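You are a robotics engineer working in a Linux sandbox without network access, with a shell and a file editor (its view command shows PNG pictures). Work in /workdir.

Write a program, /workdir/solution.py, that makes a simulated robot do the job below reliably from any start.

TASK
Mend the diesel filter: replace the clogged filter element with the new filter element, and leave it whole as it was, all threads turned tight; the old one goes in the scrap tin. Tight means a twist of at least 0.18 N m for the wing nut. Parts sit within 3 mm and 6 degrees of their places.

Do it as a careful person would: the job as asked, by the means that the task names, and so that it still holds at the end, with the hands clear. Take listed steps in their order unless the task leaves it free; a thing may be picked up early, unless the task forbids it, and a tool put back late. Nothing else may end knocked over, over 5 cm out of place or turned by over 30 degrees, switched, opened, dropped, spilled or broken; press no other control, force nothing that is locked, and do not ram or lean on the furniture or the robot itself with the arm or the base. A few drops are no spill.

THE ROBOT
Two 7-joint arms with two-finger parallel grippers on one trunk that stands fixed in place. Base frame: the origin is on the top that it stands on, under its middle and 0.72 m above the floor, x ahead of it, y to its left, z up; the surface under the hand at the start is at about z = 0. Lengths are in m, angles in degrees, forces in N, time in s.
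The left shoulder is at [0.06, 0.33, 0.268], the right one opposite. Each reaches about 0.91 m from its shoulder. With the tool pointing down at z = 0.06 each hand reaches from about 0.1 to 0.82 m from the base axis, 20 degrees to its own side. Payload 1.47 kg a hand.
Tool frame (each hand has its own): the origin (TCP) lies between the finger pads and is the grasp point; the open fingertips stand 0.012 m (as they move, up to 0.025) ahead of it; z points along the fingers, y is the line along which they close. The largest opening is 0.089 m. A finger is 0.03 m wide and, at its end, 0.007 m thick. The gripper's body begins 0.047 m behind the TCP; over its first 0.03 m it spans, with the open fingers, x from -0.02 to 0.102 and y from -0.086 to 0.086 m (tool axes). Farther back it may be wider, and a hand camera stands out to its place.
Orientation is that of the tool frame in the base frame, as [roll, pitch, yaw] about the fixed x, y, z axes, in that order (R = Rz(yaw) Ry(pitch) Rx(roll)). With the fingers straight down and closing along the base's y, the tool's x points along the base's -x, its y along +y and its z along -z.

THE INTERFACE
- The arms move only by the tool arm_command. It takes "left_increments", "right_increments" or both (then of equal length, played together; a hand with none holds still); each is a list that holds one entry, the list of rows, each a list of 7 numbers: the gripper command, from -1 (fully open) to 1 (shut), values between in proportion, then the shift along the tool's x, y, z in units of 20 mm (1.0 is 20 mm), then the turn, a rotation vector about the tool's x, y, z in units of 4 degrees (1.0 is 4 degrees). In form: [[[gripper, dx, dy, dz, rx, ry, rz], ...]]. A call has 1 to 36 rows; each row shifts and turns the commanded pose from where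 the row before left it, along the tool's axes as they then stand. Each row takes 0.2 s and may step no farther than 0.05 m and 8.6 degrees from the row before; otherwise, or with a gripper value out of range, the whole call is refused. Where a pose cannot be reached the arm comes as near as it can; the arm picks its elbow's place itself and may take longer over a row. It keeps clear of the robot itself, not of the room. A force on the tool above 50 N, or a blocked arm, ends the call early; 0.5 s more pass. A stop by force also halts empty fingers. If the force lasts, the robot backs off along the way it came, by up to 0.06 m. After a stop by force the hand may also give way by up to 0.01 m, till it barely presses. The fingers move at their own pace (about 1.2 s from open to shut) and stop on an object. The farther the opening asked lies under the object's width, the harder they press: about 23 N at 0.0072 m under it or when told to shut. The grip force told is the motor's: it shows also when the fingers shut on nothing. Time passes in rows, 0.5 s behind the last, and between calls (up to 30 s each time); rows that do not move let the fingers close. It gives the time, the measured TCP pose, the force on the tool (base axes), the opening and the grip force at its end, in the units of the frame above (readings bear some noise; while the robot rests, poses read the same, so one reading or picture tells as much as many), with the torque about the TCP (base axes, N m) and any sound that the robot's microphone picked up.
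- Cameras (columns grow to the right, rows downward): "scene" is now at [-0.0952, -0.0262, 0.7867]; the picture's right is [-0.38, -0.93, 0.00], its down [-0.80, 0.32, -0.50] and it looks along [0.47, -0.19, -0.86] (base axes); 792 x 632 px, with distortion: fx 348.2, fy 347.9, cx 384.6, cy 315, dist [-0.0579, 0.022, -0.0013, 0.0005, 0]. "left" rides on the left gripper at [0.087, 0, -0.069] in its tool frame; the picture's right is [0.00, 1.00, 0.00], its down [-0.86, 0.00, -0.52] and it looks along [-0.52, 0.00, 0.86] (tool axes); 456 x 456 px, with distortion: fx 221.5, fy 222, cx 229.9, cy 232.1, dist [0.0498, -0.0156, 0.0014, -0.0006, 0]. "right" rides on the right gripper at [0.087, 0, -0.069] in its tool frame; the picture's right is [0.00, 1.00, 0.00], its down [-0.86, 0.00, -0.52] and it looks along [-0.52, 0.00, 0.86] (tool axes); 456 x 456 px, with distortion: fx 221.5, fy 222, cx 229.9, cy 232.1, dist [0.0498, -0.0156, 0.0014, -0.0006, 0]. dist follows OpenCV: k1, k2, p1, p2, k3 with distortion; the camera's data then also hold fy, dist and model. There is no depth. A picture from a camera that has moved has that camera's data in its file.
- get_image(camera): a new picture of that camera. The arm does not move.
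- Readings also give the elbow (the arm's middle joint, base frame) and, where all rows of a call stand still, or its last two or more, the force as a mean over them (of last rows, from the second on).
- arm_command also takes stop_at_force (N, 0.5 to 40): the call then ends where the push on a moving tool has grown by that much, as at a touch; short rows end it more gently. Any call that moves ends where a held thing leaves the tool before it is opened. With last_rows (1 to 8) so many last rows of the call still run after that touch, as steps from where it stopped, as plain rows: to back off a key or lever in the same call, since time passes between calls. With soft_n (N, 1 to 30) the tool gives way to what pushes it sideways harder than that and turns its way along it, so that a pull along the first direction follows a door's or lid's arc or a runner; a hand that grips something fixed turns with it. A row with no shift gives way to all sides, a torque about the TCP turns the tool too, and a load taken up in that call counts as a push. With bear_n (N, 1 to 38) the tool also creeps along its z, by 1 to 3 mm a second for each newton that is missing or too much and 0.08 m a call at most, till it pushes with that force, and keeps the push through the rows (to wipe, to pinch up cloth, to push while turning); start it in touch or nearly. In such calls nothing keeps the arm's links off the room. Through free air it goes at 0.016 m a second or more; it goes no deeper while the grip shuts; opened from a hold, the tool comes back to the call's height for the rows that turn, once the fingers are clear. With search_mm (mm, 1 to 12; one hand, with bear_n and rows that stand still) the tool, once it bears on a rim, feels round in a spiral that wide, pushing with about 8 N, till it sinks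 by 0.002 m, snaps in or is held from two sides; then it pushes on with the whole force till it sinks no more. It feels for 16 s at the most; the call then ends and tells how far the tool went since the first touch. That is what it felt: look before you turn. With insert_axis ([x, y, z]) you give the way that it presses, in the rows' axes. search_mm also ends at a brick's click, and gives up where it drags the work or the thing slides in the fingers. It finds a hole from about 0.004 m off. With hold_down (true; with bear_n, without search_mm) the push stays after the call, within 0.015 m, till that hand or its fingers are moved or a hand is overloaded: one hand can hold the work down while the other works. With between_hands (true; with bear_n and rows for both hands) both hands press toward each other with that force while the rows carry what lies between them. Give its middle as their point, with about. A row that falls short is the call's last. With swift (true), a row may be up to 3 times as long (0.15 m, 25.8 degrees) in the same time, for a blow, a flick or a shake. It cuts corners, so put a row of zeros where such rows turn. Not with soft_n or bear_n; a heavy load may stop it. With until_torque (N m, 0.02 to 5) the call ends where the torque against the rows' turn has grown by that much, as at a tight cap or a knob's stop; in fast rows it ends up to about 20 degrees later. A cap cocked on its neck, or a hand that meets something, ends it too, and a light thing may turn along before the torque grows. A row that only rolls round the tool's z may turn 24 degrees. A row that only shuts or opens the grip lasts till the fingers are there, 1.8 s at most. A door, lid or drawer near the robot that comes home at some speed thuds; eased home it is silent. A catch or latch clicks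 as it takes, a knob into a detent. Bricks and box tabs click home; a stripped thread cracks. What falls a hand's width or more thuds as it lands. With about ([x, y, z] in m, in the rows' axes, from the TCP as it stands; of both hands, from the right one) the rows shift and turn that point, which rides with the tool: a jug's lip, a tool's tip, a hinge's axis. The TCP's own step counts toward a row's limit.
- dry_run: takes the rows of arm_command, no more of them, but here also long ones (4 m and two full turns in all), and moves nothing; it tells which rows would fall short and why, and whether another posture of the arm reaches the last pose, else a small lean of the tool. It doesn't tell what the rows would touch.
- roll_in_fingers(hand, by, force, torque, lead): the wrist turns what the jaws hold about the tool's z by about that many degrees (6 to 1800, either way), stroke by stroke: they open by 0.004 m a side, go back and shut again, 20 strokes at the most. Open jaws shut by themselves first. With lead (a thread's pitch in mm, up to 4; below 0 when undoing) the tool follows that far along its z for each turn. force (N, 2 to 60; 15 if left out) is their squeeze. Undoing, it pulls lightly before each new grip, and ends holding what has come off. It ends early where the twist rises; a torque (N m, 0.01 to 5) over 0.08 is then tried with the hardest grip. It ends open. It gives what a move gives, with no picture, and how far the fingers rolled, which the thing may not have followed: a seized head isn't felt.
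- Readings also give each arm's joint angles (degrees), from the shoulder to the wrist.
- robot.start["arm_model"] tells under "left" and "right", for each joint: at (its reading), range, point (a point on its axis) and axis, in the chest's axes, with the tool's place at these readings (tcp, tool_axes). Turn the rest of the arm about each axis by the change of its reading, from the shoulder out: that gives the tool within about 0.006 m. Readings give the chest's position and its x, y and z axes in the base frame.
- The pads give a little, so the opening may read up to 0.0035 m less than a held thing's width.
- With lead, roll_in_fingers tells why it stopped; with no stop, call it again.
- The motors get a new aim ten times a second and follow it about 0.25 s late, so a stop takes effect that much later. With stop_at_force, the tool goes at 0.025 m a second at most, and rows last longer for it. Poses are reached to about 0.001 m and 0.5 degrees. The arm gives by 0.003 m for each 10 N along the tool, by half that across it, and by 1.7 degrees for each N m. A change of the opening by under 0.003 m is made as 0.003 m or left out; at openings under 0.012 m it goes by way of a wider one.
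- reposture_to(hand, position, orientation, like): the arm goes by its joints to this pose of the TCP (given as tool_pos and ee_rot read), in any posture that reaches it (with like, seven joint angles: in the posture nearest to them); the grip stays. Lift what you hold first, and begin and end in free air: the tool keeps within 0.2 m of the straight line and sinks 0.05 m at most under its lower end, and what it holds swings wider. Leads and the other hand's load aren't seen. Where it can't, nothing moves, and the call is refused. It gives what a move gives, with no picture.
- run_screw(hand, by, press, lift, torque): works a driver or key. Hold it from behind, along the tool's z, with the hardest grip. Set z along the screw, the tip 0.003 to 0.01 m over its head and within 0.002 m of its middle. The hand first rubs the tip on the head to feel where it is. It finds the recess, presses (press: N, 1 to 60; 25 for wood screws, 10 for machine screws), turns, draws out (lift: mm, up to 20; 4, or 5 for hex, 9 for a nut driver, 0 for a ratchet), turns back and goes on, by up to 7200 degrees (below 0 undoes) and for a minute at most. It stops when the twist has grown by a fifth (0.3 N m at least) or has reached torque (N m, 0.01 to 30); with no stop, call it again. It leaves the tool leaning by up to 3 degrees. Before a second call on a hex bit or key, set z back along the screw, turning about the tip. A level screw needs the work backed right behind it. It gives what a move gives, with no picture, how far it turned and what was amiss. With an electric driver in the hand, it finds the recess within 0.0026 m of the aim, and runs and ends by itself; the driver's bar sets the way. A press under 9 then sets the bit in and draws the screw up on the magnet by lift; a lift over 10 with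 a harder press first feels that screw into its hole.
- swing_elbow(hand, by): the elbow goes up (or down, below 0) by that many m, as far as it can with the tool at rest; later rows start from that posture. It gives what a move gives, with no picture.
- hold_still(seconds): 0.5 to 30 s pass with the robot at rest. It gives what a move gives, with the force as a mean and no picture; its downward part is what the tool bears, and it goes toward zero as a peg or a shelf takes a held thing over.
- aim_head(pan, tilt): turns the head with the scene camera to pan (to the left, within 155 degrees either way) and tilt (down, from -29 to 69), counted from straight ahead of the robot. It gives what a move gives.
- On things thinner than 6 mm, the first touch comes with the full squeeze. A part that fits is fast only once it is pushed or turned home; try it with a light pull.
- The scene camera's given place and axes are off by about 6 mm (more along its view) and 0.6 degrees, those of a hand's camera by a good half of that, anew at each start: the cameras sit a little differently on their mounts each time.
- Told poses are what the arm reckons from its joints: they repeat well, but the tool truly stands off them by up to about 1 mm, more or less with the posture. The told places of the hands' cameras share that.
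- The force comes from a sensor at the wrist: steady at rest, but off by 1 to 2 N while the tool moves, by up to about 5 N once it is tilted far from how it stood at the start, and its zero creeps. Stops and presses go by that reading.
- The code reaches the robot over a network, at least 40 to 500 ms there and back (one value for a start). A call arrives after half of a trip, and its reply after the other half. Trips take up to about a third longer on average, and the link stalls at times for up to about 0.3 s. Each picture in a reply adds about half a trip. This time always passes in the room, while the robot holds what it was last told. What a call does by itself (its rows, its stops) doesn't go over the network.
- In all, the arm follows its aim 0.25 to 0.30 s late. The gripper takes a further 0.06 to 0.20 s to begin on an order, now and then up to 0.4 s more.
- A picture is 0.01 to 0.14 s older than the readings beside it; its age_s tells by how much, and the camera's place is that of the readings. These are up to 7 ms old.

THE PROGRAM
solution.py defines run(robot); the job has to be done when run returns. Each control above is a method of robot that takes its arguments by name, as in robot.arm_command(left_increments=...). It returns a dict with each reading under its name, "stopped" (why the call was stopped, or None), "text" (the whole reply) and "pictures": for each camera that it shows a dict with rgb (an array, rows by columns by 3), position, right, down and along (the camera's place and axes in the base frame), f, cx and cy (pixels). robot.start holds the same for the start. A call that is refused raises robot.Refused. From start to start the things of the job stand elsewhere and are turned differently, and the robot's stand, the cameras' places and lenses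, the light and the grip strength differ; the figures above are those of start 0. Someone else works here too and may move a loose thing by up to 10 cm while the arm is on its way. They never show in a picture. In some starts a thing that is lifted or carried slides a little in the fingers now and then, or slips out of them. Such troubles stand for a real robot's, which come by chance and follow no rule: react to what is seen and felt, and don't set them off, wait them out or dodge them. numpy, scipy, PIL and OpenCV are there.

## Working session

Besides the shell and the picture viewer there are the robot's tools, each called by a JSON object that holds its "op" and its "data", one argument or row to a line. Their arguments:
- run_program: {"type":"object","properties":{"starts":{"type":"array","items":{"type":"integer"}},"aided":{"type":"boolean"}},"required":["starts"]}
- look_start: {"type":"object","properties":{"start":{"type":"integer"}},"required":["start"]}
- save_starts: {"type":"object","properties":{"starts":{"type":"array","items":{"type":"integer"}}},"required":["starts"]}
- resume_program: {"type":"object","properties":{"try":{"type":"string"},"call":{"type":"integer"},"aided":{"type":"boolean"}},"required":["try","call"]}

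Start 0 reads:
time_s: 0.0
left_tool_pos: [0.3811, 0.0905, 0.4213]
left_ee_rot: [180.0, 0.0, -180.0]
left_force: [0.0, 0.0, 0.0]
left_torque: [0.0, 0.0, 0.0]
left_width: 0.0887
left_finger_force: 0.0
left_joint angles: [46.5, -12.5, -8.2, 98.1, -1.8, 94.3, -141.6]
left_elbow: [0.0569, 0.344, 0.565]
right_tool_pos: [0.3267, -0.2159, 0.3978]
right_ee_rot: [-180.0, 0.0, -180.0]
right_force: [0.0, 0.0, 0.0]
right_torque: [0.0, 0.0, 0.0]
right_width: 0.0887
right_finger_force: 0.1
right_joint angles: [63.8, -39.5, -24.4, 118.8, -15.4, 97.8, -137.6]
right_elbow: [0.013, -0.4741, 0.5249]
chest position: [-0.0002, -0.0002, 0.2679]
chest axes: [[1.0, -0.0002, 0.0], [0.0002, 1.0, 0.0], [0.0, 0.0, 1.0]]
head pan, tilt: [-22.0, 59.8]
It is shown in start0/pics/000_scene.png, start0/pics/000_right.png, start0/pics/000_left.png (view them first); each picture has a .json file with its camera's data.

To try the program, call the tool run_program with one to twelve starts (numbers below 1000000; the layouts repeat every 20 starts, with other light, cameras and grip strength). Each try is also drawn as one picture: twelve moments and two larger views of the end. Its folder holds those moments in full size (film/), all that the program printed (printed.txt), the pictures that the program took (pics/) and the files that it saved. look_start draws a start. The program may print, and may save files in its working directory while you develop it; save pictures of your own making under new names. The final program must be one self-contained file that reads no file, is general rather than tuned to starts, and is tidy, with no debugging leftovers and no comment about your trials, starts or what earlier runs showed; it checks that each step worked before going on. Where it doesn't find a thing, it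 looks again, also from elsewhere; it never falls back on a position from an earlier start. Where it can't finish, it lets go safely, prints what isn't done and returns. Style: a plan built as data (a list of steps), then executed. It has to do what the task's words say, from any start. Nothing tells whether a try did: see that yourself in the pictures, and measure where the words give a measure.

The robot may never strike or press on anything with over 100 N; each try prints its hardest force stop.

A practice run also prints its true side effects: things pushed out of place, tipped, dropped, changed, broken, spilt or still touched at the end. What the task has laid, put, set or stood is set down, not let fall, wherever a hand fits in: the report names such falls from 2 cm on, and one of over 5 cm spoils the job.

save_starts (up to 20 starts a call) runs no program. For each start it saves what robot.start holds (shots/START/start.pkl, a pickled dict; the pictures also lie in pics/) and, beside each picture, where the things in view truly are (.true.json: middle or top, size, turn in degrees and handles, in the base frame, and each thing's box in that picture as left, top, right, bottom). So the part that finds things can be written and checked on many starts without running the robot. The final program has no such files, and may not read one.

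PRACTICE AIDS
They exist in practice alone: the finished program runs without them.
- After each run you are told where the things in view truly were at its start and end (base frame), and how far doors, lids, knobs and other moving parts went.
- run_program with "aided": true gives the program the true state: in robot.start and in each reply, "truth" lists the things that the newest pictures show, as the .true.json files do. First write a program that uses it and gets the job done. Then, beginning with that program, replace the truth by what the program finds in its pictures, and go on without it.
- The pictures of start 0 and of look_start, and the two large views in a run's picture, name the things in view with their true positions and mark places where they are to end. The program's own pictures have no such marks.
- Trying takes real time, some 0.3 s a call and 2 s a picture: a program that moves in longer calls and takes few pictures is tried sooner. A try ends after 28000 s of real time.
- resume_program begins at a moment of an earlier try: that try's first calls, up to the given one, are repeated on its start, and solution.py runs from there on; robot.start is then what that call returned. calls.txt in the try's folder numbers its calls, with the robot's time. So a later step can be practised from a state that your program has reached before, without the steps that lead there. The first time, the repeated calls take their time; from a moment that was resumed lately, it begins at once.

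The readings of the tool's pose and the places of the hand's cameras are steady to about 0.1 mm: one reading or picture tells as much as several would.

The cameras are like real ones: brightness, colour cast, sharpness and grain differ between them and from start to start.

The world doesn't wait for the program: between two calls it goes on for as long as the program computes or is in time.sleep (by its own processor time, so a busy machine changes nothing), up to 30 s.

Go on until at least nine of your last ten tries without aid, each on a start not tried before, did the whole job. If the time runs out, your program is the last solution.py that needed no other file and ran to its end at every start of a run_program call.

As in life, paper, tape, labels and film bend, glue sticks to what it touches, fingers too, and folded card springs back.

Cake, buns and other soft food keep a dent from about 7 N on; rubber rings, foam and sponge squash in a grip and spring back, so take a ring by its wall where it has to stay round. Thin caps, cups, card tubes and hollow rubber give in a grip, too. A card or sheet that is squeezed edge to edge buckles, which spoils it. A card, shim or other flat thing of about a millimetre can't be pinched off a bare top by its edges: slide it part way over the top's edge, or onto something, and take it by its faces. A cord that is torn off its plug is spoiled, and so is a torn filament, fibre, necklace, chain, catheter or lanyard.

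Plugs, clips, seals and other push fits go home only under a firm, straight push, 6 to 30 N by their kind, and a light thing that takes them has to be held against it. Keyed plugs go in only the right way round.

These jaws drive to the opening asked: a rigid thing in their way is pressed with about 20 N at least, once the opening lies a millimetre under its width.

```bash
cd /workdir; ls -laR . | head -50; cat start0/pics/*.json; nproc; free -g; python3 -V; python3 -c "import cv2, scipy, numpy; print(cv2.__version__, scipy.__version__, numpy.__version__)"
```

```text
.:
total 16
drwxr-xr-x  4 agent agent 4096 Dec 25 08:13 .
drwxr-xr-x 22 root  root  4096 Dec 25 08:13 ..
drwxr-xr-x  2 agent agent 4096 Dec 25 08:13 pics
drwxr-xr-x  3 agent agent 4096 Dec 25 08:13 start0

./pics:
total 8
drwxr-xr-x 2 agent agent 4096 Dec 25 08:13 .
drwxr-xr-x 4 agent agent 4096 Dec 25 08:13 ..

./start0:
total 12
drwxr-xr-x 3 agent agent 4096 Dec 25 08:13 .
drwxr-xr-x 4 agent agent 4096 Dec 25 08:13 ..
drwxr-xr-x 2 agent agent 4096 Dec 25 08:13 pics

./start0/pics:
total 1476
drwxr-xr-x 2 agent agent   4096 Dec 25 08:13 .
drwxr-xr-x 3 agent agent   4096 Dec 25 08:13 ..
-rw-r--r-- 1 agent agent    275 Jan  1  1970 000_left.json
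-rw-r--r-- 1 agent agent 350430 Jan  1  1970 000_left.png
-rw-r--r-- 1 agent agent    274 Jan  1  1970 000_right.json
-rw-r--r-- 1 agent agent 332000 Jan  1  1970 000_right.png
-rw-r--r-- 1 agent agent    278 Jan  1  1970 000_scene.json
-rw-r--r-- 1 agent agent 799836 Jan  1  1970 000_scene.png
{"position": [0.2943, 0.0901, 0.4904], "right": [-0.0002, 1.0, 0.0023], "down": [0.8566, -0.0011, 0.5159], "along": [0.5159, 0.0021, -0.8566], "f": 221.5, "cx": 229.9, "cy": 232.1, "fy": 222.0, "dist": [0.0498, -0.0156, 0.0014, -0.0006, 0], "model": "radial", "age_s": 0.046}{"position": [0.2407, -0.216, 0.4688], "right": [0.0004, 1.0, 0.0017], "down": [0.8572, -0.0013, 0.5151], "along": [0.5151, 0.0012, -0.8572], "f": 221.5, "cx": 229.9, "cy": 232.1, "fy": 222.0, "dist": [0.0498, -0.0156, 0.0014, -0.0006, 0], "model": "radial", "age_s": 0.048}{"position": [-0.0952, -0.0262, 0.7867], "right": [-0.3754, -0.9269, 0.0], "down": [-0.8007, 0.3243, -0.5037], "along": [0.4669, -0.1891, -0.8639], "f": 348.2, "cx": 384.6, "cy": 315.0, "fy": 347.9, "dist": [-0.0579, 0.022, -0.0013, 0.0005, 0], "model": "radial", "age_s": 0.05}2
               total        used        free      shared  buff/cache   available
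Mem:               3           0           3           0           0           3
Swap:              0           0           0
Python 3.13.15
4.12.0 1.16.1 2.3.5
```

View /workdir/start0/pics/000_scene.png

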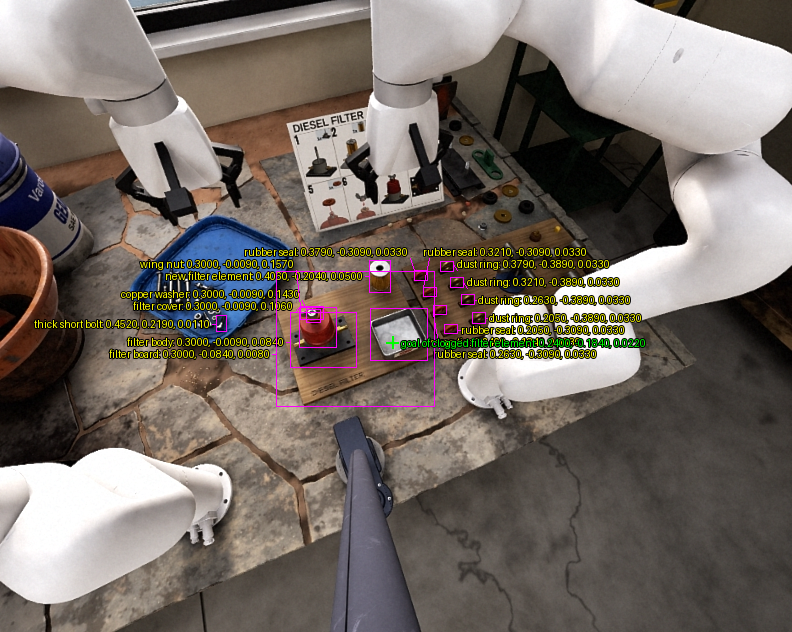

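View /workdir/start0/pics/000_right.png

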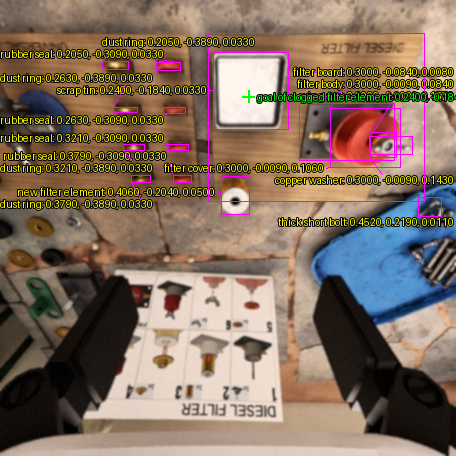

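View /workdir/start0/pics/000_left.png

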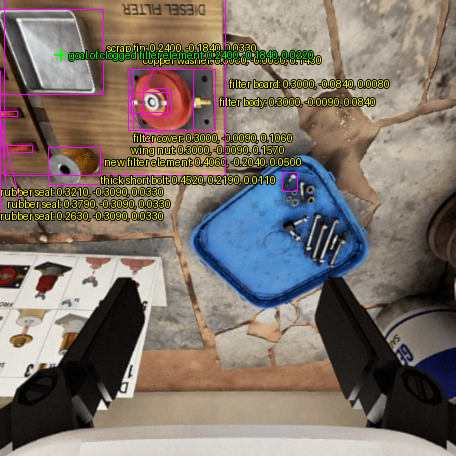

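{"op": "save_starts", "data": {
  "starts": [0,1,2,3,4,5,6,7,8,9,10,11,12,13,14,15,16,17,18,19]
}}

```text
shots/0: start.pkl, pics/000_scene.true.json, pics/000_right.true.json, pics/000_left.true.json
shots/1: start.pkl, pics/000_scene.true.json, pics/000_right.true.json, pics/000_left.true.json
shots/2: start.pkl, pics/000_scene.true.json, pics/000_right.true.json, pics/000_left.true.json
shots/3: start.pkl, pics/000_scene.true.json, pics/000_right.true.json, pics/000_left.true.json
shots/4: start.pkl, pics/000_scene.true.json, pics/000_right.true.json, pics/000_left.true.json
shots/5: start.pkl, pics/000_scene.true.json, pics/000_right.true.json, pics/000_left.true.json
shots/6: start.pkl, pics/000_scene.true.json, pics/000_right.true.json, pics/000_left.true.json
shots/7: start.pkl, pics/000_scene.true.json, pics/000_right.true.json, pics/000_left.true.json
shots/8: start.pkl, pics/000_scene.true.json, pics/000_right.true.json, pics/000_left.true.json
shots/9: start.pkl, pics/000_scene.true.json, pics/000_right.true.json, pics/000_left.true.json
shots/10: start.pkl, pics/000_scene.true.json, pics/000_right.true.json, pics/000_left.true.json
shots/11: start.pkl, pics/000_scene.true.json, pics/000_right.true.json, pics/000_left.true.json
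shots/12: start.pkl, pics/000_scene.true.json, pics/000_right.true.json, pics/000_left.true.json
shots/13: start.pkl, pics/000_scene.true.json, pics/000_right.true.json, pics/000_left.true.json
shots/14: start.pkl, pics/000_scene.true.json, pics/000_right.true.json, pics/000_left.true.json
shots/15: start.pkl, pics/000_scene.true.json, pics/000_right.true.json, pics/000_left.true.json
shots/16: start.pkl, pics/000_scene.true.json, pics/000_right.true.json, pics/000_left.true.json
shots/17: start.pkl, pics/000_scene.true.json, pics/000_right.true.json, pics/000_left.true.json
shots/18: start.pkl, pics/000_scene.true.json, pics/000_right.true.json, pics/000_left.true.json
shots/19: start.pkl, pics/000_scene.true.json, pics/000_right.true.json, pics/000_left.true.json
```

```bash
cd /workdir; ls shots/0/pics; cat shots/0/pics/000_scene.true.json | python3 -m json.tool --compact; python3 -c "
import pickle
s=pickle.load(open('shots/0/start.pkl','rb'))
for k,v in s.items():
    if k=='pictures':
        for c,p in v.items(): print(c,{a:(b if a!='rgb' else b.shape) for a,b in p.items()})
    else: print(k,repr(v))
"
```

```text
000_left.json
000_left.png
000_left.true.json
000_right.json
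000_right.png
000_right.true.json
000_scene.json
000_scene.png
000_scene.true.json
{"time_s":0.0,"things":[{"name":"new filter element","centre":[0.406,-0.204,0.05],"size":[0.052,0.052,0.07],"yaw":57.0,"tilt":0,"foot_top_z":[0.015,0.085],"box":[369,260,390,292]},{"name":"filter cover","centre":[0.3,-0.009,0.106],"size":[0.08,0.08,0.069],"yaw":-90.0,"tilt":0,"foot_top_z":[0.071,0.14],"box":[299,307,336,347]},{"name":"copper washer","centre":[0.3,-0.009,0.143],"size":[0.03,0.029,0.005],"yaw":-90.0,"tilt":0,"foot_top_z":[0.14,0.145],"box":[306,309,320,322]},{"name":"wing nut","centre":[0.3,-0.009,0.157],"size":[0.049,0.021,0.024],"yaw":-90.0,"tilt":0,"foot_top_z":[0.145,0.169],"box":[300,306,323,319]},{"name":"scrap tin","centre":[0.24,-0.184,0.033],"size":[0.11,0.1,0.035],"yaw":-90.0,"tilt":0,"foot_top_z":[0.015,0.05],"box":[370,308,427,360]},{"name":"rubber seal","centre":[0.321,-0.309,0.033],"size":[0.035,0.035,0.006],"yaw":-90.0,"tilt":90,"foot_top_z":[0.014,0.051],"box":[423,287,436,296]},{"name":"rubber seal","centre":[0.379,-0.309,0.033],"size":[0.035,0.035,0.006],"yaw":-90.0,"tilt":90,"foot_top_z":[0.014,0.051],"box":[414,270,427,280]},{"name":"rubber seal","centre":[0.263,-0.309,0.033],"size":[0.035,0.035,0.006],"yaw":-90.0,"tilt":90,"foot_top_z":[0.014,0.051],"box":[433,305,446,314]},{"name":"rubber seal","centre":[0.205,-0.309,0.033],"size":[0.035,0.035,0.006],"yaw":-90.0,"tilt":90,"foot_top_z":[0.014,0.051],"box":[444,324,457,333]},{"name":"dust ring","centre":[0.321,-0.389,0.033],"size":[0.036,0.036,0.005],"yaw":-90.0,"tilt":90,"foot_top_z":[0.014,0.052],"box":[450,277,463,287]},{"name":"dust ring","centre":[0.379,-0.389,0.033],"size":[0.036,0.036,0.005],"yaw":-90.0,"tilt":90,"foot_top_z":[0.014,0.052],"box":[440,261,453,271]},{"name":"dust ring","centre":[0.263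,-0.389,0.033],"size":[0.036,0.036,0.005],"yaw":-90.0,"tilt":90,"foot_top_z":[0.014,0.052],"box":[461,294,474,304]},{"name":"filter body","centre":[0.3,-0.009,0.084],"size":[0.14,0.09,0.138],"yaw":-90.0,"tilt":0,"foot_top_z":[0.015,0.153],"box":[290,312,356,367]},{"name":"filter board","centre":[0.3,-0.084,0.008],"size":[0.328,0.27,0.015],"yaw":-90.0,"tilt":0,"foot_top_z":[0.0,0.015],"box":[276,271,434,406]},{"name":"dust ring","centre":[0.205,-0.389,0.033],"size":[0.036,0.036,0.005],"yaw":-90.0,"tilt":90,"foot_top_z":[0.014,0.052],"box":[472,312,485,323]},{"name":"thick short bolt","centre":[0.452,0.219,0.011],"size":[0.02,0.017,0.042],"yaw":67.0,"tilt":96,"foot_top_z":[0.0,0.022],"box":[216,315,226,331]}]}
stopped None
text 'time_s: 0.0\nleft_tool_pos: [0.3811, 0.0905, 0.4213]\nleft_ee_rot: [180.0, 0.0, -180.0]\nleft_force: [0.0, 0.0, 0.0]\nleft_torque: [0.0, 0.0, 0.0]\nleft_width: 0.0887\nleft_finger_force: 0.0\nleft_joint angles: [46.5, -12.5, -8.2, 98.1, -1.8, 94.3, -141.6]\nleft_elbow: [0.0569, 0.344, 0.565]\nright_tool_pos: [0.3267, -0.2159, 0.3978]\nright_ee_rot: [-180.0, 0.0, -180.0]\nright_force: [0.0, 0.0, 0.0]\nright_torque: [0.0, 0.0, 0.0]\nright_width: 0.0887\nright_finger_force: 0.1\nright_joint angles: [63.8, -39.5, -24.4, 118.8, -15.4, 97.8, -137.6]\nright_elbow: [0.013, -0.4741, 0.5249]\nchest position: [-0.0002, -0.0002, 0.2679]\nchest axes: [[1.0, -0.0002, 0.0], [0.0002, 1.0, 0.0], [0.0, 0.0, 1.0]]\nhead pan, tilt: [-22.0, 59.8]'
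time_s 0.0
left_tool_pos [0.3811, 0.0905, 0.4213]
left_ee_rot [180.0, 0.0, -180.0]
left_force [0.0, 0.0, 0.0]
left_torque [0.0, 0.0, 0.0]
left_width 0.0887
left_finger_force 0.0
left_joint angles [46.5, -12.5, -8.2, 98.1, -1.8, 94.3, -141.6]
left_elbow [0.0569, 0.344, 0.565]
right_tool_pos [0.3267, -0.2159, 0.3978]
right_ee_rot [-180.0, 0.0, -180.0]
right_force [0.0, 0.0, 0.0]
right_torque [0.0, 0.0, 0.0]
right_width 0.0887
right_finger_force 0.1
right_joint angles [63.8, -39.5, -24.4, 118.8, -15.4, 97.8, -137.6]
right_elbow [0.013, -0.4741, 0.5249]
chest position [-0.0002, -0.0002, 0.2679]
chest axes [[1.0, -0.0002, 0.0], [0.0002, 1.0, 0.0], [0.0, 0.0, 1.0]]
head pan, tilt [-22.0, 59.8]
scene {'position': array([-0.0952, -0.0262,  0.7867]), 'right': array([-0.3754, -0.9269,  0.    ]), 'down': array([-0.8007,  0.3243, -0.5037]), 'along': array([ 0.4669, -0.1891, -0.8639]), 'f': 348.2, 'cx': 384.6, 'cy': 315.0, 'fy': 347.9, 'dist': array([-0.0579,  0.022 , -0.0013,  0.0005,  0.    ]), 'model': 'radial', 'age_s': 0.05, 'rgb': (632, 792, 3)}
right {'position': array([ 0.2407, -0.216 ,  0.4688]), 'right': array([4.0e-04, 1.0e+00, 1.7e-03]), 'down': array([ 0.8572, -0.0013,  0.5151]), 'along': array([ 0.5151,  0.0012, -0.8572]), 'f': 221.5, 'cx': 229.9, 'cy': 232.1, 'fy': 222.0, 'dist': array([ 0.0498, -0.0156,  0.0014, -0.0006,  0.    ]), 'model': 'radial', 'age_s': 0.048, 'rgb': (456, 456, 3)}
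left {'position': array([0.2943, 0.0901, 0.4904]), 'right': array([-2.0e-04,  1.0e+00,  2.3e-03]), 'down': array([ 0.8566, -0.0011,  0.5159]), 'along': array([ 0.5159,  0.0021, -0.8566]), 'f': 221.5, 'cx': 229.9, 'cy': 232.1, 'fy': 222.0, 'dist': array([ 0.0498, -0.0156,  0.0014, -0.0006,  0.    ]), 'model': 'radial', 'age_s': 0.046, 'rgb': (456, 456, 3)}
arm_model {'left': {'at': [46.53, -12.48, -8.2, 98.09, -1.79, 94.26, -141.6], 'range': [[-175.0, 175.0], [-116.0, 118.0], [-175.0, 175.0], [-3.0, 181.0], [-175.0, 175.0], [-95.0, 178.0], [-175.0, 175.0]], 'point': [[0.06, 0.33, 0.0], [0.06, 0.33, 0.0], [0.0164, 0.376, 0.2861], [0.0568, 0.3443, 0.2973], [0.3214, 0.1376, 0.4001], [0.3214, 0.1376, 0.4001], [0.381, 0.0904, 0.3031]], 'axis': [[0.0, 0.0, -1.0], [0.7258, 0.688, 0.0], [0.1487, -0.1569, -0.9764], [0.6226, 0.782, -0.0308], [-0.7816, 0.6193, -0.0743], [0.621, 0.7838, 0.0003], [-0.0002, -0.0001, 1.0]], 'slides': [False, False, False, False, False, False, False], 'tcp': [0.3811, 0.0905, 0.1533], 'tool_axes': [[-1.0, -0.0001, -0.0002], [-0.0001, 1.0, 0.0001], [0.0002, 0.0001, -1.0]]}, 'right': {'at': [63.79, -39.45, -24.45, 118.79, -15.36, 97.8, -137.64], 'range': [[-175.0, 175.0], [-116.0, 118.0], [-175.0, 175.0], [-3.0, 181.0], [-175.0, 175.0], [-95.0, 178.0], [-175.0, 175.0]], 'point': [[0.06, -0.33, 0.0], [0.06, -0.33, 0.0], [-0.0222, -0.497, 0.2263], [0.0136, -0.4735, 0.2566], [0.2709, -0.267, 0.3769], [0.2709, -0.267, 0.3769], [0.327, -0.2159, 0.2799]], 'axis': [[0.0, 0.0, 1.0], [-0.8972, 0.4416, 0.0], [-0.2806, -0.5701, 0.7722], [-0.6757, 0.6887, 0.263], [0.7326, 0.6671, 0.135], [-0.6734, 0.7393, 0.0005], [-0.0009, -0.0001, -1.0]], 'slides': [False, False, False, False, False, False, False], 'tcp': [0.3269, -0.2159, 0.1301], 'tool_axes': [[-1.0, 0.0005, 0.0009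], [0.0005, 1.0, -0.0001], [-0.0009, -0.0001, -1.0]]}}
```

View /workdir/shots/0/pics/000_scene.png

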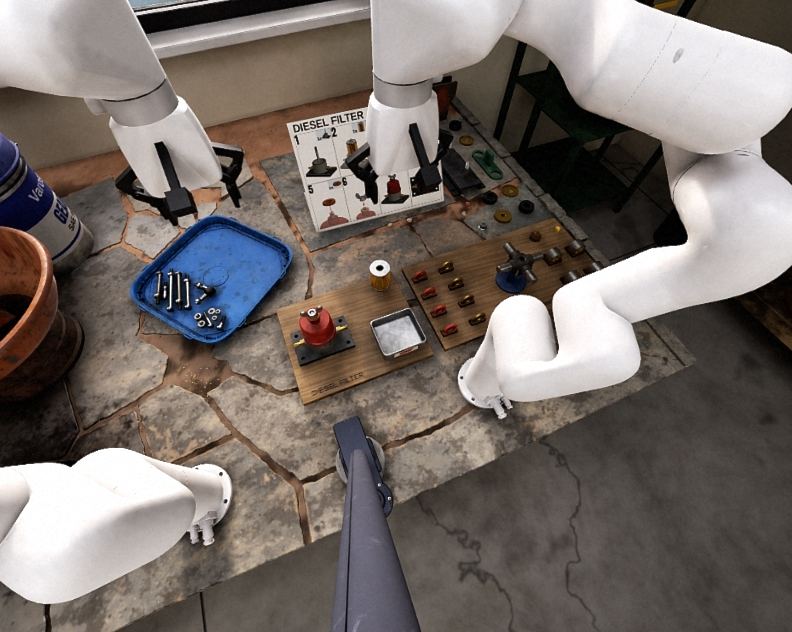

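```bash
cd /workdir; cat > summ.py <<'E'
import json,pickle,glob
import numpy as np, cv2
for i in range(20):
    s=pickle.load(open(f'shots/{i}/start.pkl','rb'))
    th={}
    for c in ['scene','left','right']:
        for t in json.load(open(f'shots/{i}/pics/000_{c}.true.json'))['things']:
            th[t['name']]=t
    print(i, s['left_tool_pos'], s['right_tool_pos'], s['head pan, tilt'], s['chest position'], s['pictures']['scene']['position'])
    for n in ['filter board','filter body','filter cover','copper washer','wing nut','new filter element','scrap tin']:
        t=th.pop(n,None)
        print('   ',n, t and (t['centre'],t['size'],t['yaw'],t['foot_top_z']))
    print('    others',list(th))
ims=[]
for i in range(20):
    im=cv2.imread(f'shots/{i}/pics/000_scene.png')
    im=cv2.resize(im,(792*2//3,632*2//3),interpolation=cv2.INTER_AREA)
    cv2.putText(im,str(i),(5,30),0,1,(0,255,0),2)
    ims.append(im)
for k in range(2):
    a=ims[k*10:k*10+10]+[np.zeros_like(ims[0])]*2
    cv2.imwrite(f'pics/m{k}.png',np.vstack([np.hstack(a[r*3:r*3+3]) for r in range(4)]))
E
python3 summ.py
```

```text
0 [0.3811, 0.0905, 0.4213] [0.3267, -0.2159, 0.3978] [-22.0, 59.8] [-0.0002, -0.0002, 0.2679] [-0.0952 -0.0262  0.7867]
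    filter board ([0.3, -0.084, 0.008], [0.328, 0.27, 0.015], -90.0, [0.0, 0.015])
    filter body ([0.3, -0.009, 0.084], [0.14, 0.09, 0.138], -90.0, [0.015, 0.153])
    filter cover ([0.3, -0.009, 0.106], [0.08, 0.08, 0.069], -90.0, [0.071, 0.14])
    copper washer ([0.3, -0.009, 0.143], [0.03, 0.029, 0.005], -90.0, [0.14, 0.145])
    wing nut ([0.3, -0.009, 0.157], [0.049, 0.021, 0.024], -90.0, [0.145, 0.169])
    new filter element ([0.406, -0.204, 0.05], [0.052, 0.052, 0.07], 57.0, [0.015, 0.085])
    scrap tin ([0.24, -0.184, 0.033], [0.11, 0.1, 0.035], -90.0, [0.015, 0.05])
    others ['rubber seal', 'dust ring', 'thick short bolt']
1 [0.3668, 0.283, 0.3613] [0.3919, -0.0015, 0.4239] [3.8, 62.8] [0.0, 0.0001, 0.268] [-0.0942  0.0044  0.7832]
    filter board ([0.3, 0.066, 0.008], [0.328, 0.27, 0.015], -90.0, [0.0, 0.015])
    filter body ([0.3, 0.141, 0.084], [0.14, 0.09, 0.138], -90.0, [0.015, 0.153])
    filter cover ([0.3, 0.141, 0.106], [0.08, 0.08, 0.069], -90.0, [0.071, 0.14])
    copper washer ([0.3, 0.141, 0.143], [0.03, 0.029, 0.005], -90.0, [0.14, 0.145])
    wing nut ([0.3, 0.141, 0.157], [0.049, 0.021, 0.024], -90.0, [0.145, 0.169])
    new filter element ([0.514, -0.031, 0.025], [0.052, 0.052, 0.07], -86.0, [-0.012, 0.062])
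    scrap tin ([0.143, -0.044, 0.028], [0.11, 0.1, 0.035], 94.0, [0.0, 0.056])
    others ['thick short bolt', 'small nut', 'thin short bolt', 'big nut', 'flat washer', 'ball stud', 'ball joint']
2 [0.3739, 0.1168, 0.3882] [0.3599, -0.1543, 0.359] [-13.6, 59.4] [-0.0001, -0.0001, 0.268] [-0.0917 -0.0166  0.7872]
    filter board ([0.35, -0.034, 0.008], [0.328, 0.27, 0.015], -90.0, [0.0, 0.015])
    filter body ([0.35, 0.041, 0.084], [0.14, 0.09, 0.138], -90.0, [0.015, 0.153])
    filter cover ([0.35, 0.041, 0.106], [0.08, 0.08, 0.069], -90.0, [0.071, 0.14])
    copper washer ([0.35, 0.041, 0.143], [0.03, 0.029, 0.005], -90.0, [0.14, 0.145])
    wing nut ([0.35, 0.041, 0.157], [0.049, 0.021, 0.024], -90.0, [0.145, 0.169])
    new filter element ([0.514, -0.126, 0.035], [0.052, 0.052, 0.07], 54.0, [0.0, 0.07])
    scrap tin ([0.257, -0.121, 0.033], [0.11, 0.1, 0.035], 126.0, [0.015, 0.05])
    others ['rubber seal', 'dust ring', 'lorry joint cross']
3 [0.3502, 0.302, 0.3762] [0.3821, -0.0853, 0.3693] [10.6, 59.9] [0.0, -0.0001, 0.268] [-0.0915  0.0129  0.7866]
    filter board ([0.35, 0.066, 0.008], [0.328, 0.27, 0.015], -90.0, [0.0, 0.015])
    filter body ([0.35, 0.141, 0.084], [0.14, 0.09, 0.138], -90.0, [0.015, 0.153])
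    filter cover ([0.35, 0.141, 0.106], [0.08, 0.08, 0.069], -90.0, [0.071, 0.14])
    copper washer ([0.35, 0.141, 0.143], [0.03, 0.029, 0.005], -90.0, [0.14, 0.145])
    wing nut ([0.35, 0.141, 0.157], [0.049, 0.021, 0.024], -90.0, [0.145, 0.169])
    new filter element ([0.564, -0.033, 0.026], [0.052, 0.052, 0.07], -104.0, [-0.009, 0.061])
    scrap tin ([0.251, -0.037, 0.033], [0.11, 0.1, 0.035], 30.0, [0.015, 0.05])
    others ['rubber seal', 'dust ring', 'thick short bolt']
4 [0.3962, 0.4645, 0.4207] [0.4633, -0.0047, 0.3571] [8.5, 56.9] [-0.0002, -0.0001, 0.2681] [-0.0875  0.0108  0.7903]
    filter board ([0.35, 0.116, 0.008], [0.328, 0.27, 0.015], -90.0, [0.0, 0.015])
    filter body ([0.35, 0.191, 0.084], [0.14, 0.09, 0.138], -90.0, [0.015, 0.153])
    filter cover ([0.35, 0.191, 0.106], [0.08, 0.08, 0.069], -90.0, [0.071, 0.14])
    copper washer ([0.35, 0.191, 0.143], [0.03, 0.029, 0.005], -90.0, [0.14, 0.145])
    wing nut ([0.35, 0.191, 0.157], [0.049, 0.021, 0.024], -90.0, [0.145, 0.169])
    new filter element ([0.558, 0.027, 0.025], [0.052, 0.052, 0.07], 84.0, [-0.012, 0.062])
    scrap tin ([0.305, 0.016, 0.033], [0.11, 0.1, 0.035], -107.0, [0.015, 0.05])
    others ['rubber seal', 'dust ring', 'pebble', 'thick short bolt']
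5 [0.4093, 0.3206, 0.3571] [0.3784, -0.1013, 0.4011] [-1.4, 62.8] [0.0001, -0.0001, 0.268] [-0.0939 -0.0016  0.7833]
    filter board None
    filter body None
    filter cover ([0.35, 0.091, 0.106], [0.08, 0.08, 0.069], -90.0, [0.071, 0.14])
    copper washer ([0.35, 0.091, 0.143], [0.03, 0.029, 0.005], -90.0, [0.14, 0.145])
    wing nut ([0.35, 0.091, 0.157], [0.049, 0.021, 0.024], -90.0, [0.145, 0.169])
    new filter element ([0.437, -0.025, 0.05], [0.052, 0.052, 0.07], 175.0, [0.015, 0.085])
    scrap tin ([0.19, -0.064, 0.028], [0.11, 0.1, 0.035], 114.0, [0.0, 0.057])
    others ['thick short bolt', 'thin short bolt', 'big nut', 'small nut', 'flat washer', 'rubber seal', 'ball stud']
6 [0.3506, 0.1746, 0.3749] [0.3755, -0.1097, 0.4102] [-3.4, 58.5] [0.0001, -0.0, 0.2681] [-0.0887 -0.0043  0.7884]
    filter board ([0.35, 0.016, 0.008], [0.328, 0.27, 0.015], -90.0, [0.0, 0.015])
    filter body ([0.35, 0.091, 0.084], [0.14, 0.09, 0.138], -90.0, [0.015, 0.153])
    filter cover ([0.35, 0.091, 0.106], [0.08, 0.08, 0.069], -90.0, [0.071, 0.14])
    copper washer ([0.35, 0.091, 0.143], [0.03, 0.029, 0.005], -90.0, [0.14, 0.145])
    wing nut ([0.35, 0.091, 0.157], [0.049, 0.021, 0.024], -90.0, [0.145, 0.169])
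    new filter element ([0.561, -0.078, 0.025], [0.052, 0.052, 0.07], -84.0, [-0.007, 0.057])
    scrap tin ([0.266, -0.086, 0.033], [0.11, 0.1, 0.035], 28.0, [0.015, 0.05])
    others ['rubber seal', 'dust ring', 'thick short bolt']
7 [0.3458, 0.1843, 0.3895] [0.3502, -0.1753, 0.3576] [-8.1, 62.6] [-0.0001, -0.0001, 0.2681] [-0.0944 -0.0094  0.7835]
    filter board ([0.3, -0.034, 0.008], [0.328, 0.27, 0.015], -90.0, [0.0, 0.015])
    filter body ([0.3, 0.041, 0.084], [0.14, 0.09, 0.138], -90.0, [0.015, 0.153])
    filter cover ([0.3, 0.041, 0.106], [0.08, 0.08, 0.069], -90.0, [0.071, 0.14])
    copper washer ([0.3, 0.041, 0.143], [0.03, 0.029, 0.005], -90.0, [0.14, 0.145])
    wing nut ([0.3, 0.041, 0.157], [0.049, 0.021, 0.024], -90.0, [0.145, 0.169])
    new filter element ([0.403, -0.127, 0.05], [0.052, 0.052, 0.07], 161.0, [0.015, 0.085])
    scrap tin ([0.196, -0.126, 0.033], [0.11, 0.1, 0.035], 148.0, [0.015, 0.05])
    others ['rubber seal', 'dust ring', 'thick short bolt']
8 [0.3405, 0.1932, 0.4121] [0.3774, -0.1035, 0.3553] [1.6, 59.7] [0.0001, -0.0001, 0.2679] [-0.09    0.0021  0.7869]
    filter board ([0.35, 0.016, 0.008], [0.328, 0.27, 0.015], -90.0, [0.0, 0.015])
    filter body ([0.35, 0.091, 0.084], [0.14, 0.09, 0.138], -90.0, [0.015, 0.153])
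    filter cover ([0.35, 0.091, 0.106], [0.08, 0.08, 0.069], -90.0, [0.071, 0.14])
    copper washer ([0.35, 0.091, 0.143], [0.03, 0.029, 0.005], -90.0, [0.14, 0.145])
    wing nut ([0.35, 0.091, 0.157], [0.049, 0.021, 0.024], -90.0, [0.145, 0.169])
    new filter element ([0.439, -0.023, 0.05], [0.052, 0.052, 0.07], 93.0, [0.015, 0.085])
    scrap tin ([0.29, -0.084, 0.033], [0.11, 0.1, 0.035], -90.0, [0.015, 0.05])
    others ['rubber seal', 'dust ring', 'lorry joint cross']
9 [0.3634, 0.1455, 0.3231] [0.3474, -0.1814, 0.3348] [-16.5, 60.4] [0.0002, -0.0, 0.2681] [-0.0938 -0.0197  0.786 ]
    filter board ([0.35, -0.034, 0.008], [0.328, 0.27, 0.015], -90.0, [0.0, 0.015])
    filter body ([0.35, 0.041, 0.084], [0.14, 0.09, 0.138], -90.0, [0.015, 0.153])
    filter cover ([0.35, 0.041, 0.106], [0.08, 0.08, 0.069], -90.0, [0.071, 0.14])
    copper washer ([0.35, 0.041, 0.143], [0.03, 0.029, 0.005], -90.0, [0.14, 0.145])
    wing nut ([0.35, 0.041, 0.157], [0.049, 0.021, 0.024], -90.0, [0.145, 0.169])
    new filter element ([0.429, -0.078, 0.05], [0.052, 0.052, 0.07], 70.0, [0.015, 0.085])
    scrap tin ([0.274, -0.152, 0.033], [0.11, 0.1, 0.035], 96.0, [0.015, 0.05])
    others ['rubber seal', 'dust ring', 'thick short bolt']
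10 [0.3563, 0.1624, 0.3794] [0.3829, -0.081, 0.4045] [-3.2, 55.7] [0.0001, -0.0001, 0.2681] [-0.0854 -0.0041  0.7919]
    filter board ([0.35, 0.016, 0.008], [0.328, 0.27, 0.015], -90.0, [0.0, 0.015])
    filter body ([0.35, 0.091, 0.084], [0.14, 0.09, 0.138], -90.0, [0.015, 0.153])
    filter cover ([0.35, 0.091, 0.106], [0.08, 0.08, 0.069], -90.0, [0.071, 0.14])
    copper washer ([0.35, 0.091, 0.143], [0.03, 0.029, 0.005], -90.0, [0.14, 0.145])
    wing nut ([0.35, 0.091, 0.157], [0.049, 0.021, 0.024], -90.0, [0.145, 0.169])
    new filter element ([0.519, -0.09, 0.035], [0.052, 0.052, 0.07], -49.0, [0.0, 0.07])
    scrap tin ([0.393, -0.088, 0.033], [0.11, 0.1, 0.035], 22.0, [0.015, 0.05])
    others ['rubber seal', 'thick short bolt', 'dust ring']
11 [0.3606, 0.1524, 0.3856] [0.3632, -0.1462, 0.3318] [-8.1, 60.9] [-0.0001, -0.0, 0.2679] [-0.0923 -0.0096  0.7853]
    filter board ([0.3, -0.034, 0.008], [0.328, 0.27, 0.015], -90.0, [0.0, 0.015])
    filter body ([0.3, 0.041, 0.084], [0.14, 0.09, 0.138], -90.0, [0.015, 0.153])
    filter cover ([0.3, 0.041, 0.106], [0.08, 0.08, 0.069], -90.0, [0.071, 0.14])
    copper washer ([0.3, 0.041, 0.143], [0.03, 0.029, 0.005], -90.0, [0.14, 0.145])
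    wing nut ([0.3, 0.041, 0.157], [0.049, 0.021, 0.024], -90.0, [0.145, 0.169])
    new filter element ([0.392, -0.115, 0.05], [0.052, 0.052, 0.07], -61.0, [0.015, 0.085])
    scrap tin ([0.24, -0.134, 0.033], [0.11, 0.1, 0.035], -90.0, [0.015, 0.05])
    others ['rubber seal', 'dust ring', 'thick short bolt']
12 [0.3504, 0.174, 0.3973] [0.3833, -0.0801, 0.3317] [-8.9, 61.3] [-0.0, 0.0001, 0.268] [-0.0929 -0.0105  0.7849]
    filter board ([0.3, 0.016, 0.008], [0.328, 0.27, 0.015], -90.0, [0.0, 0.015])
    filter body ([0.3, 0.091, 0.084], [0.14, 0.09, 0.138], -90.0, [0.015, 0.153])
    filter cover ([0.3, 0.091, 0.106], [0.08, 0.08, 0.069], -90.0, [0.071, 0.14])
    copper washer ([0.3, 0.091, 0.143], [0.03, 0.029, 0.005], -90.0, [0.14, 0.145])
    wing nut ([0.3, 0.091, 0.157], [0.049, 0.021, 0.024], -90.0, [0.145, 0.169])
    new filter element ([0.392, -0.116, 0.05], [0.052, 0.052, 0.07], 139.0, [0.015, 0.085])
    scrap tin ([0.24, -0.084, 0.033], [0.11, 0.1, 0.035], -90.0, [0.015, 0.05])
    others ['rubber seal', 'dust ring', 'pebble']
13 [0.3278, 0.2151, 0.4013] [0.3769, -0.1063, 0.329] [-4.9, 60.1] [0.0, -0.0, 0.2682] [-0.0909 -0.0059  0.7864]
    filter board ([0.35, 0.016, 0.008], [0.328, 0.27, 0.015], -90.0, [0.0, 0.015])
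    filter body ([0.35, 0.091, 0.084], [0.14, 0.09, 0.138], -90.0, [0.015, 0.153])
    filter cover ([0.35, 0.091, 0.106], [0.08, 0.08, 0.069], -90.0, [0.071, 0.14])
    copper washer ([0.35, 0.091, 0.143], [0.03, 0.029, 0.005], -90.0, [0.14, 0.145])
    wing nut ([0.35, 0.091, 0.157], [0.049, 0.021, 0.024], -90.0, [0.145, 0.169])
    new filter element ([0.453, -0.019, 0.05], [0.052, 0.052, 0.07], 167.0, [0.015, 0.085])
    scrap tin ([0.255, -0.085, 0.033], [0.11, 0.1, 0.035], 160.0, [0.015, 0.05])
    others ['rubber seal', 'dust ring', 'lorry joint cross']
14 [0.345, 0.1862, 0.3907] [0.3828, -0.0815, 0.318] [4.5, 58.3] [0.0001, 0.0002, 0.2678] [-0.0859  0.0058  0.7844]
    filter board ([0.35, 0.016, 0.008], [0.328, 0.27, 0.015], -90.0, [0.0, 0.015])
    filter body ([0.35, 0.091, 0.084], [0.14, 0.09, 0.138], -90.0, [0.015, 0.153])
    filter cover ([0.35, 0.091, 0.106], [0.08, 0.08, 0.069], -90.0, [0.071, 0.14])
    copper washer ([0.35, 0.091, 0.143], [0.03, 0.029, 0.005], -90.0, [0.14, 0.145])
    wing nut ([0.35, 0.091, 0.157], [0.049, 0.021, 0.024], -90.0, [0.145, 0.169])
    new filter element ([0.549, -0.015, 0.025], [0.052, 0.052, 0.07], 95.0, [-0.012, 0.062])
    scrap tin ([0.298, -0.092, 0.033], [0.11, 0.1, 0.035], -79.0, [0.015, 0.05])
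    others ['rubber seal', 'dust ring', 'lorry joint cross']
15 [0.3805, 0.2634, 0.3851] [0.3669, -0.1369, 0.4094] [6.2, 66.9] [0.0, 0.0001, 0.2679] [-0.0998  0.0066  0.7786]
    filter board None
    filter body ([0.3, 0.091, 0.084], [0.14, 0.09, 0.138], -90.0, [0.015, 0.153])
    filter cover ([0.3, 0.091, 0.106], [0.08, 0.08, 0.069], -90.0, [0.071, 0.14])
    copper washer ([0.3, 0.091, 0.143], [0.03, 0.029, 0.005], -90.0, [0.14, 0.145])
    wing nut ([0.3, 0.091, 0.157], [0.049, 0.021, 0.024], -90.0, [0.145, 0.169])
    new filter element ([0.388, -0.13, 0.05], [0.052, 0.052, 0.07], 4.0, [0.015, 0.085])
    scrap tin ([0.146, -0.094, 0.029], [0.11, 0.1, 0.035], -104.0, [0.0, 0.058])
    others ['thick short bolt', 'rubber seal', 'small nut', 'thin short bolt', 'big nut', 'dust ring', 'flat washer']
16 [0.3727, 0.2737, 0.3497] [0.3682, -0.1332, 0.4141] [-11.4, 60.8] [-0.0002, -0.0001, 0.2678] [-0.0927 -0.0136  0.7856]
    filter board None
    filter body ([0.3, 0.091, 0.084], [0.14, 0.09, 0.138], -90.0, [0.015, 0.153])
    filter cover ([0.3, 0.091, 0.106], [0.08, 0.08, 0.069], -90.0, [0.071, 0.14])
    copper washer ([0.3, 0.091, 0.143], [0.03, 0.029, 0.005], -90.0, [0.14, 0.145])
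    wing nut ([0.3, 0.091, 0.157], [0.049, 0.021, 0.024], -90.0, [0.145, 0.169])
    new filter element ([0.499, -0.116, 0.025], [0.052, 0.052, 0.07], -87.0, [-0.007, 0.057])
    scrap tin ([0.21, -0.095, 0.033], [0.11, 0.1, 0.035], -81.0, [0.015, 0.05])
    others ['thick short bolt', 'small nut', 'thin short bolt', 'big nut', 'flat washer', 'ball stud', 'rubber seal']
17 [0.3292, 0.2126, 0.4081] [0.4614, -0.0302, 0.3554] [9.2, 58.5] [0.0, 0.0, 0.268] [-0.0895  0.0114  0.7883]
    filter board ([0.35, 0.066, 0.008], [0.328, 0.27, 0.015], -90.0, [0.0, 0.015])
    filter body ([0.35, 0.141, 0.084], [0.14, 0.09, 0.138], -90.0, [0.015, 0.153])
    filter cover ([0.35, 0.141, 0.106], [0.08, 0.08, 0.069], -90.0, [0.071, 0.14])
    copper washer ([0.35, 0.141, 0.143], [0.03, 0.029, 0.005], -90.0, [0.14, 0.145])
    wing nut ([0.35, 0.141, 0.157], [0.049, 0.021, 0.024], -90.0, [0.145, 0.169])
    new filter element ([0.544, -0.063, 0.025], [0.052, 0.052, 0.07], 86.0, [-0.012, 0.062])
    scrap tin ([0.29, -0.034, 0.033], [0.11, 0.1, 0.035], -90.0, [0.015, 0.05])
    others ['rubber seal', 'dust ring', 'pebble', 'leaflet']
18 [0.3896, 0.4602, 0.3191] [0.4619, 0.0297, 0.3321] [6.3, 60.7] [0.0001, 0.0002, 0.2681] [-0.0917  0.0075  0.7856]
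    filter board ([0.35, 0.116, 0.008], [0.328, 0.27, 0.015], -90.0, [0.0, 0.015])
    filter body ([0.35, 0.191, 0.084], [0.14, 0.09, 0.138], -90.0, [0.015, 0.153])
    filter cover ([0.35, 0.191, 0.106], [0.08, 0.08, 0.069], -90.0, [0.071, 0.14])
    copper washer ([0.35, 0.191, 0.143], [0.03, 0.029, 0.005], -90.0, [0.14, 0.145])
    wing nut ([0.35, 0.191, 0.157], [0.049, 0.021, 0.024], -90.0, [0.145, 0.169])
    new filter element ([0.452, 0.013, 0.05], [0.052, 0.052, 0.07], -66.0, [0.015, 0.085])
    scrap tin ([0.235, 0.022, 0.033], [0.11, 0.1, 0.035], 98.0, [0.015, 0.05])
    others ['thick short bolt', 'rubber seal', 'big nut', 'thin short bolt', 'small nut', 'flat washer']
19 [0.3863, 0.2539, 0.3917] [0.3787, -0.0982, 0.4097] [-5.8, 61.9] [0.0, -0.0, 0.2679] [-0.0931 -0.0068  0.7842]
    filter board None
    filter body ([0.3, 0.091, 0.084], [0.14, 0.09, 0.138], -90.0, [0.015, 0.153])
    filter cover ([0.3, 0.091, 0.106], [0.08, 0.08, 0.069], -90.0, [0.071, 0.14])
    copper washer ([0.3, 0.091, 0.143], [0.03, 0.029, 0.005], -90.0, [0.14, 0.145])
    wing nut ([0.3, 0.091, 0.157], [0.049, 0.021, 0.024], -90.0, [0.145, 0.169])
    new filter element ([0.413, -0.087, 0.05], [0.052, 0.052, 0.07], 157.0, [0.015, 0.085])
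    scrap tin ([0.227, -0.076, 0.033], [0.11, 0.1, 0.035], -152.0, [0.015, 0.05])
    others ['thick short bolt', 'rubber seal', 'small nut', 'thin short bolt', 'big nut', 'flat washer']
```

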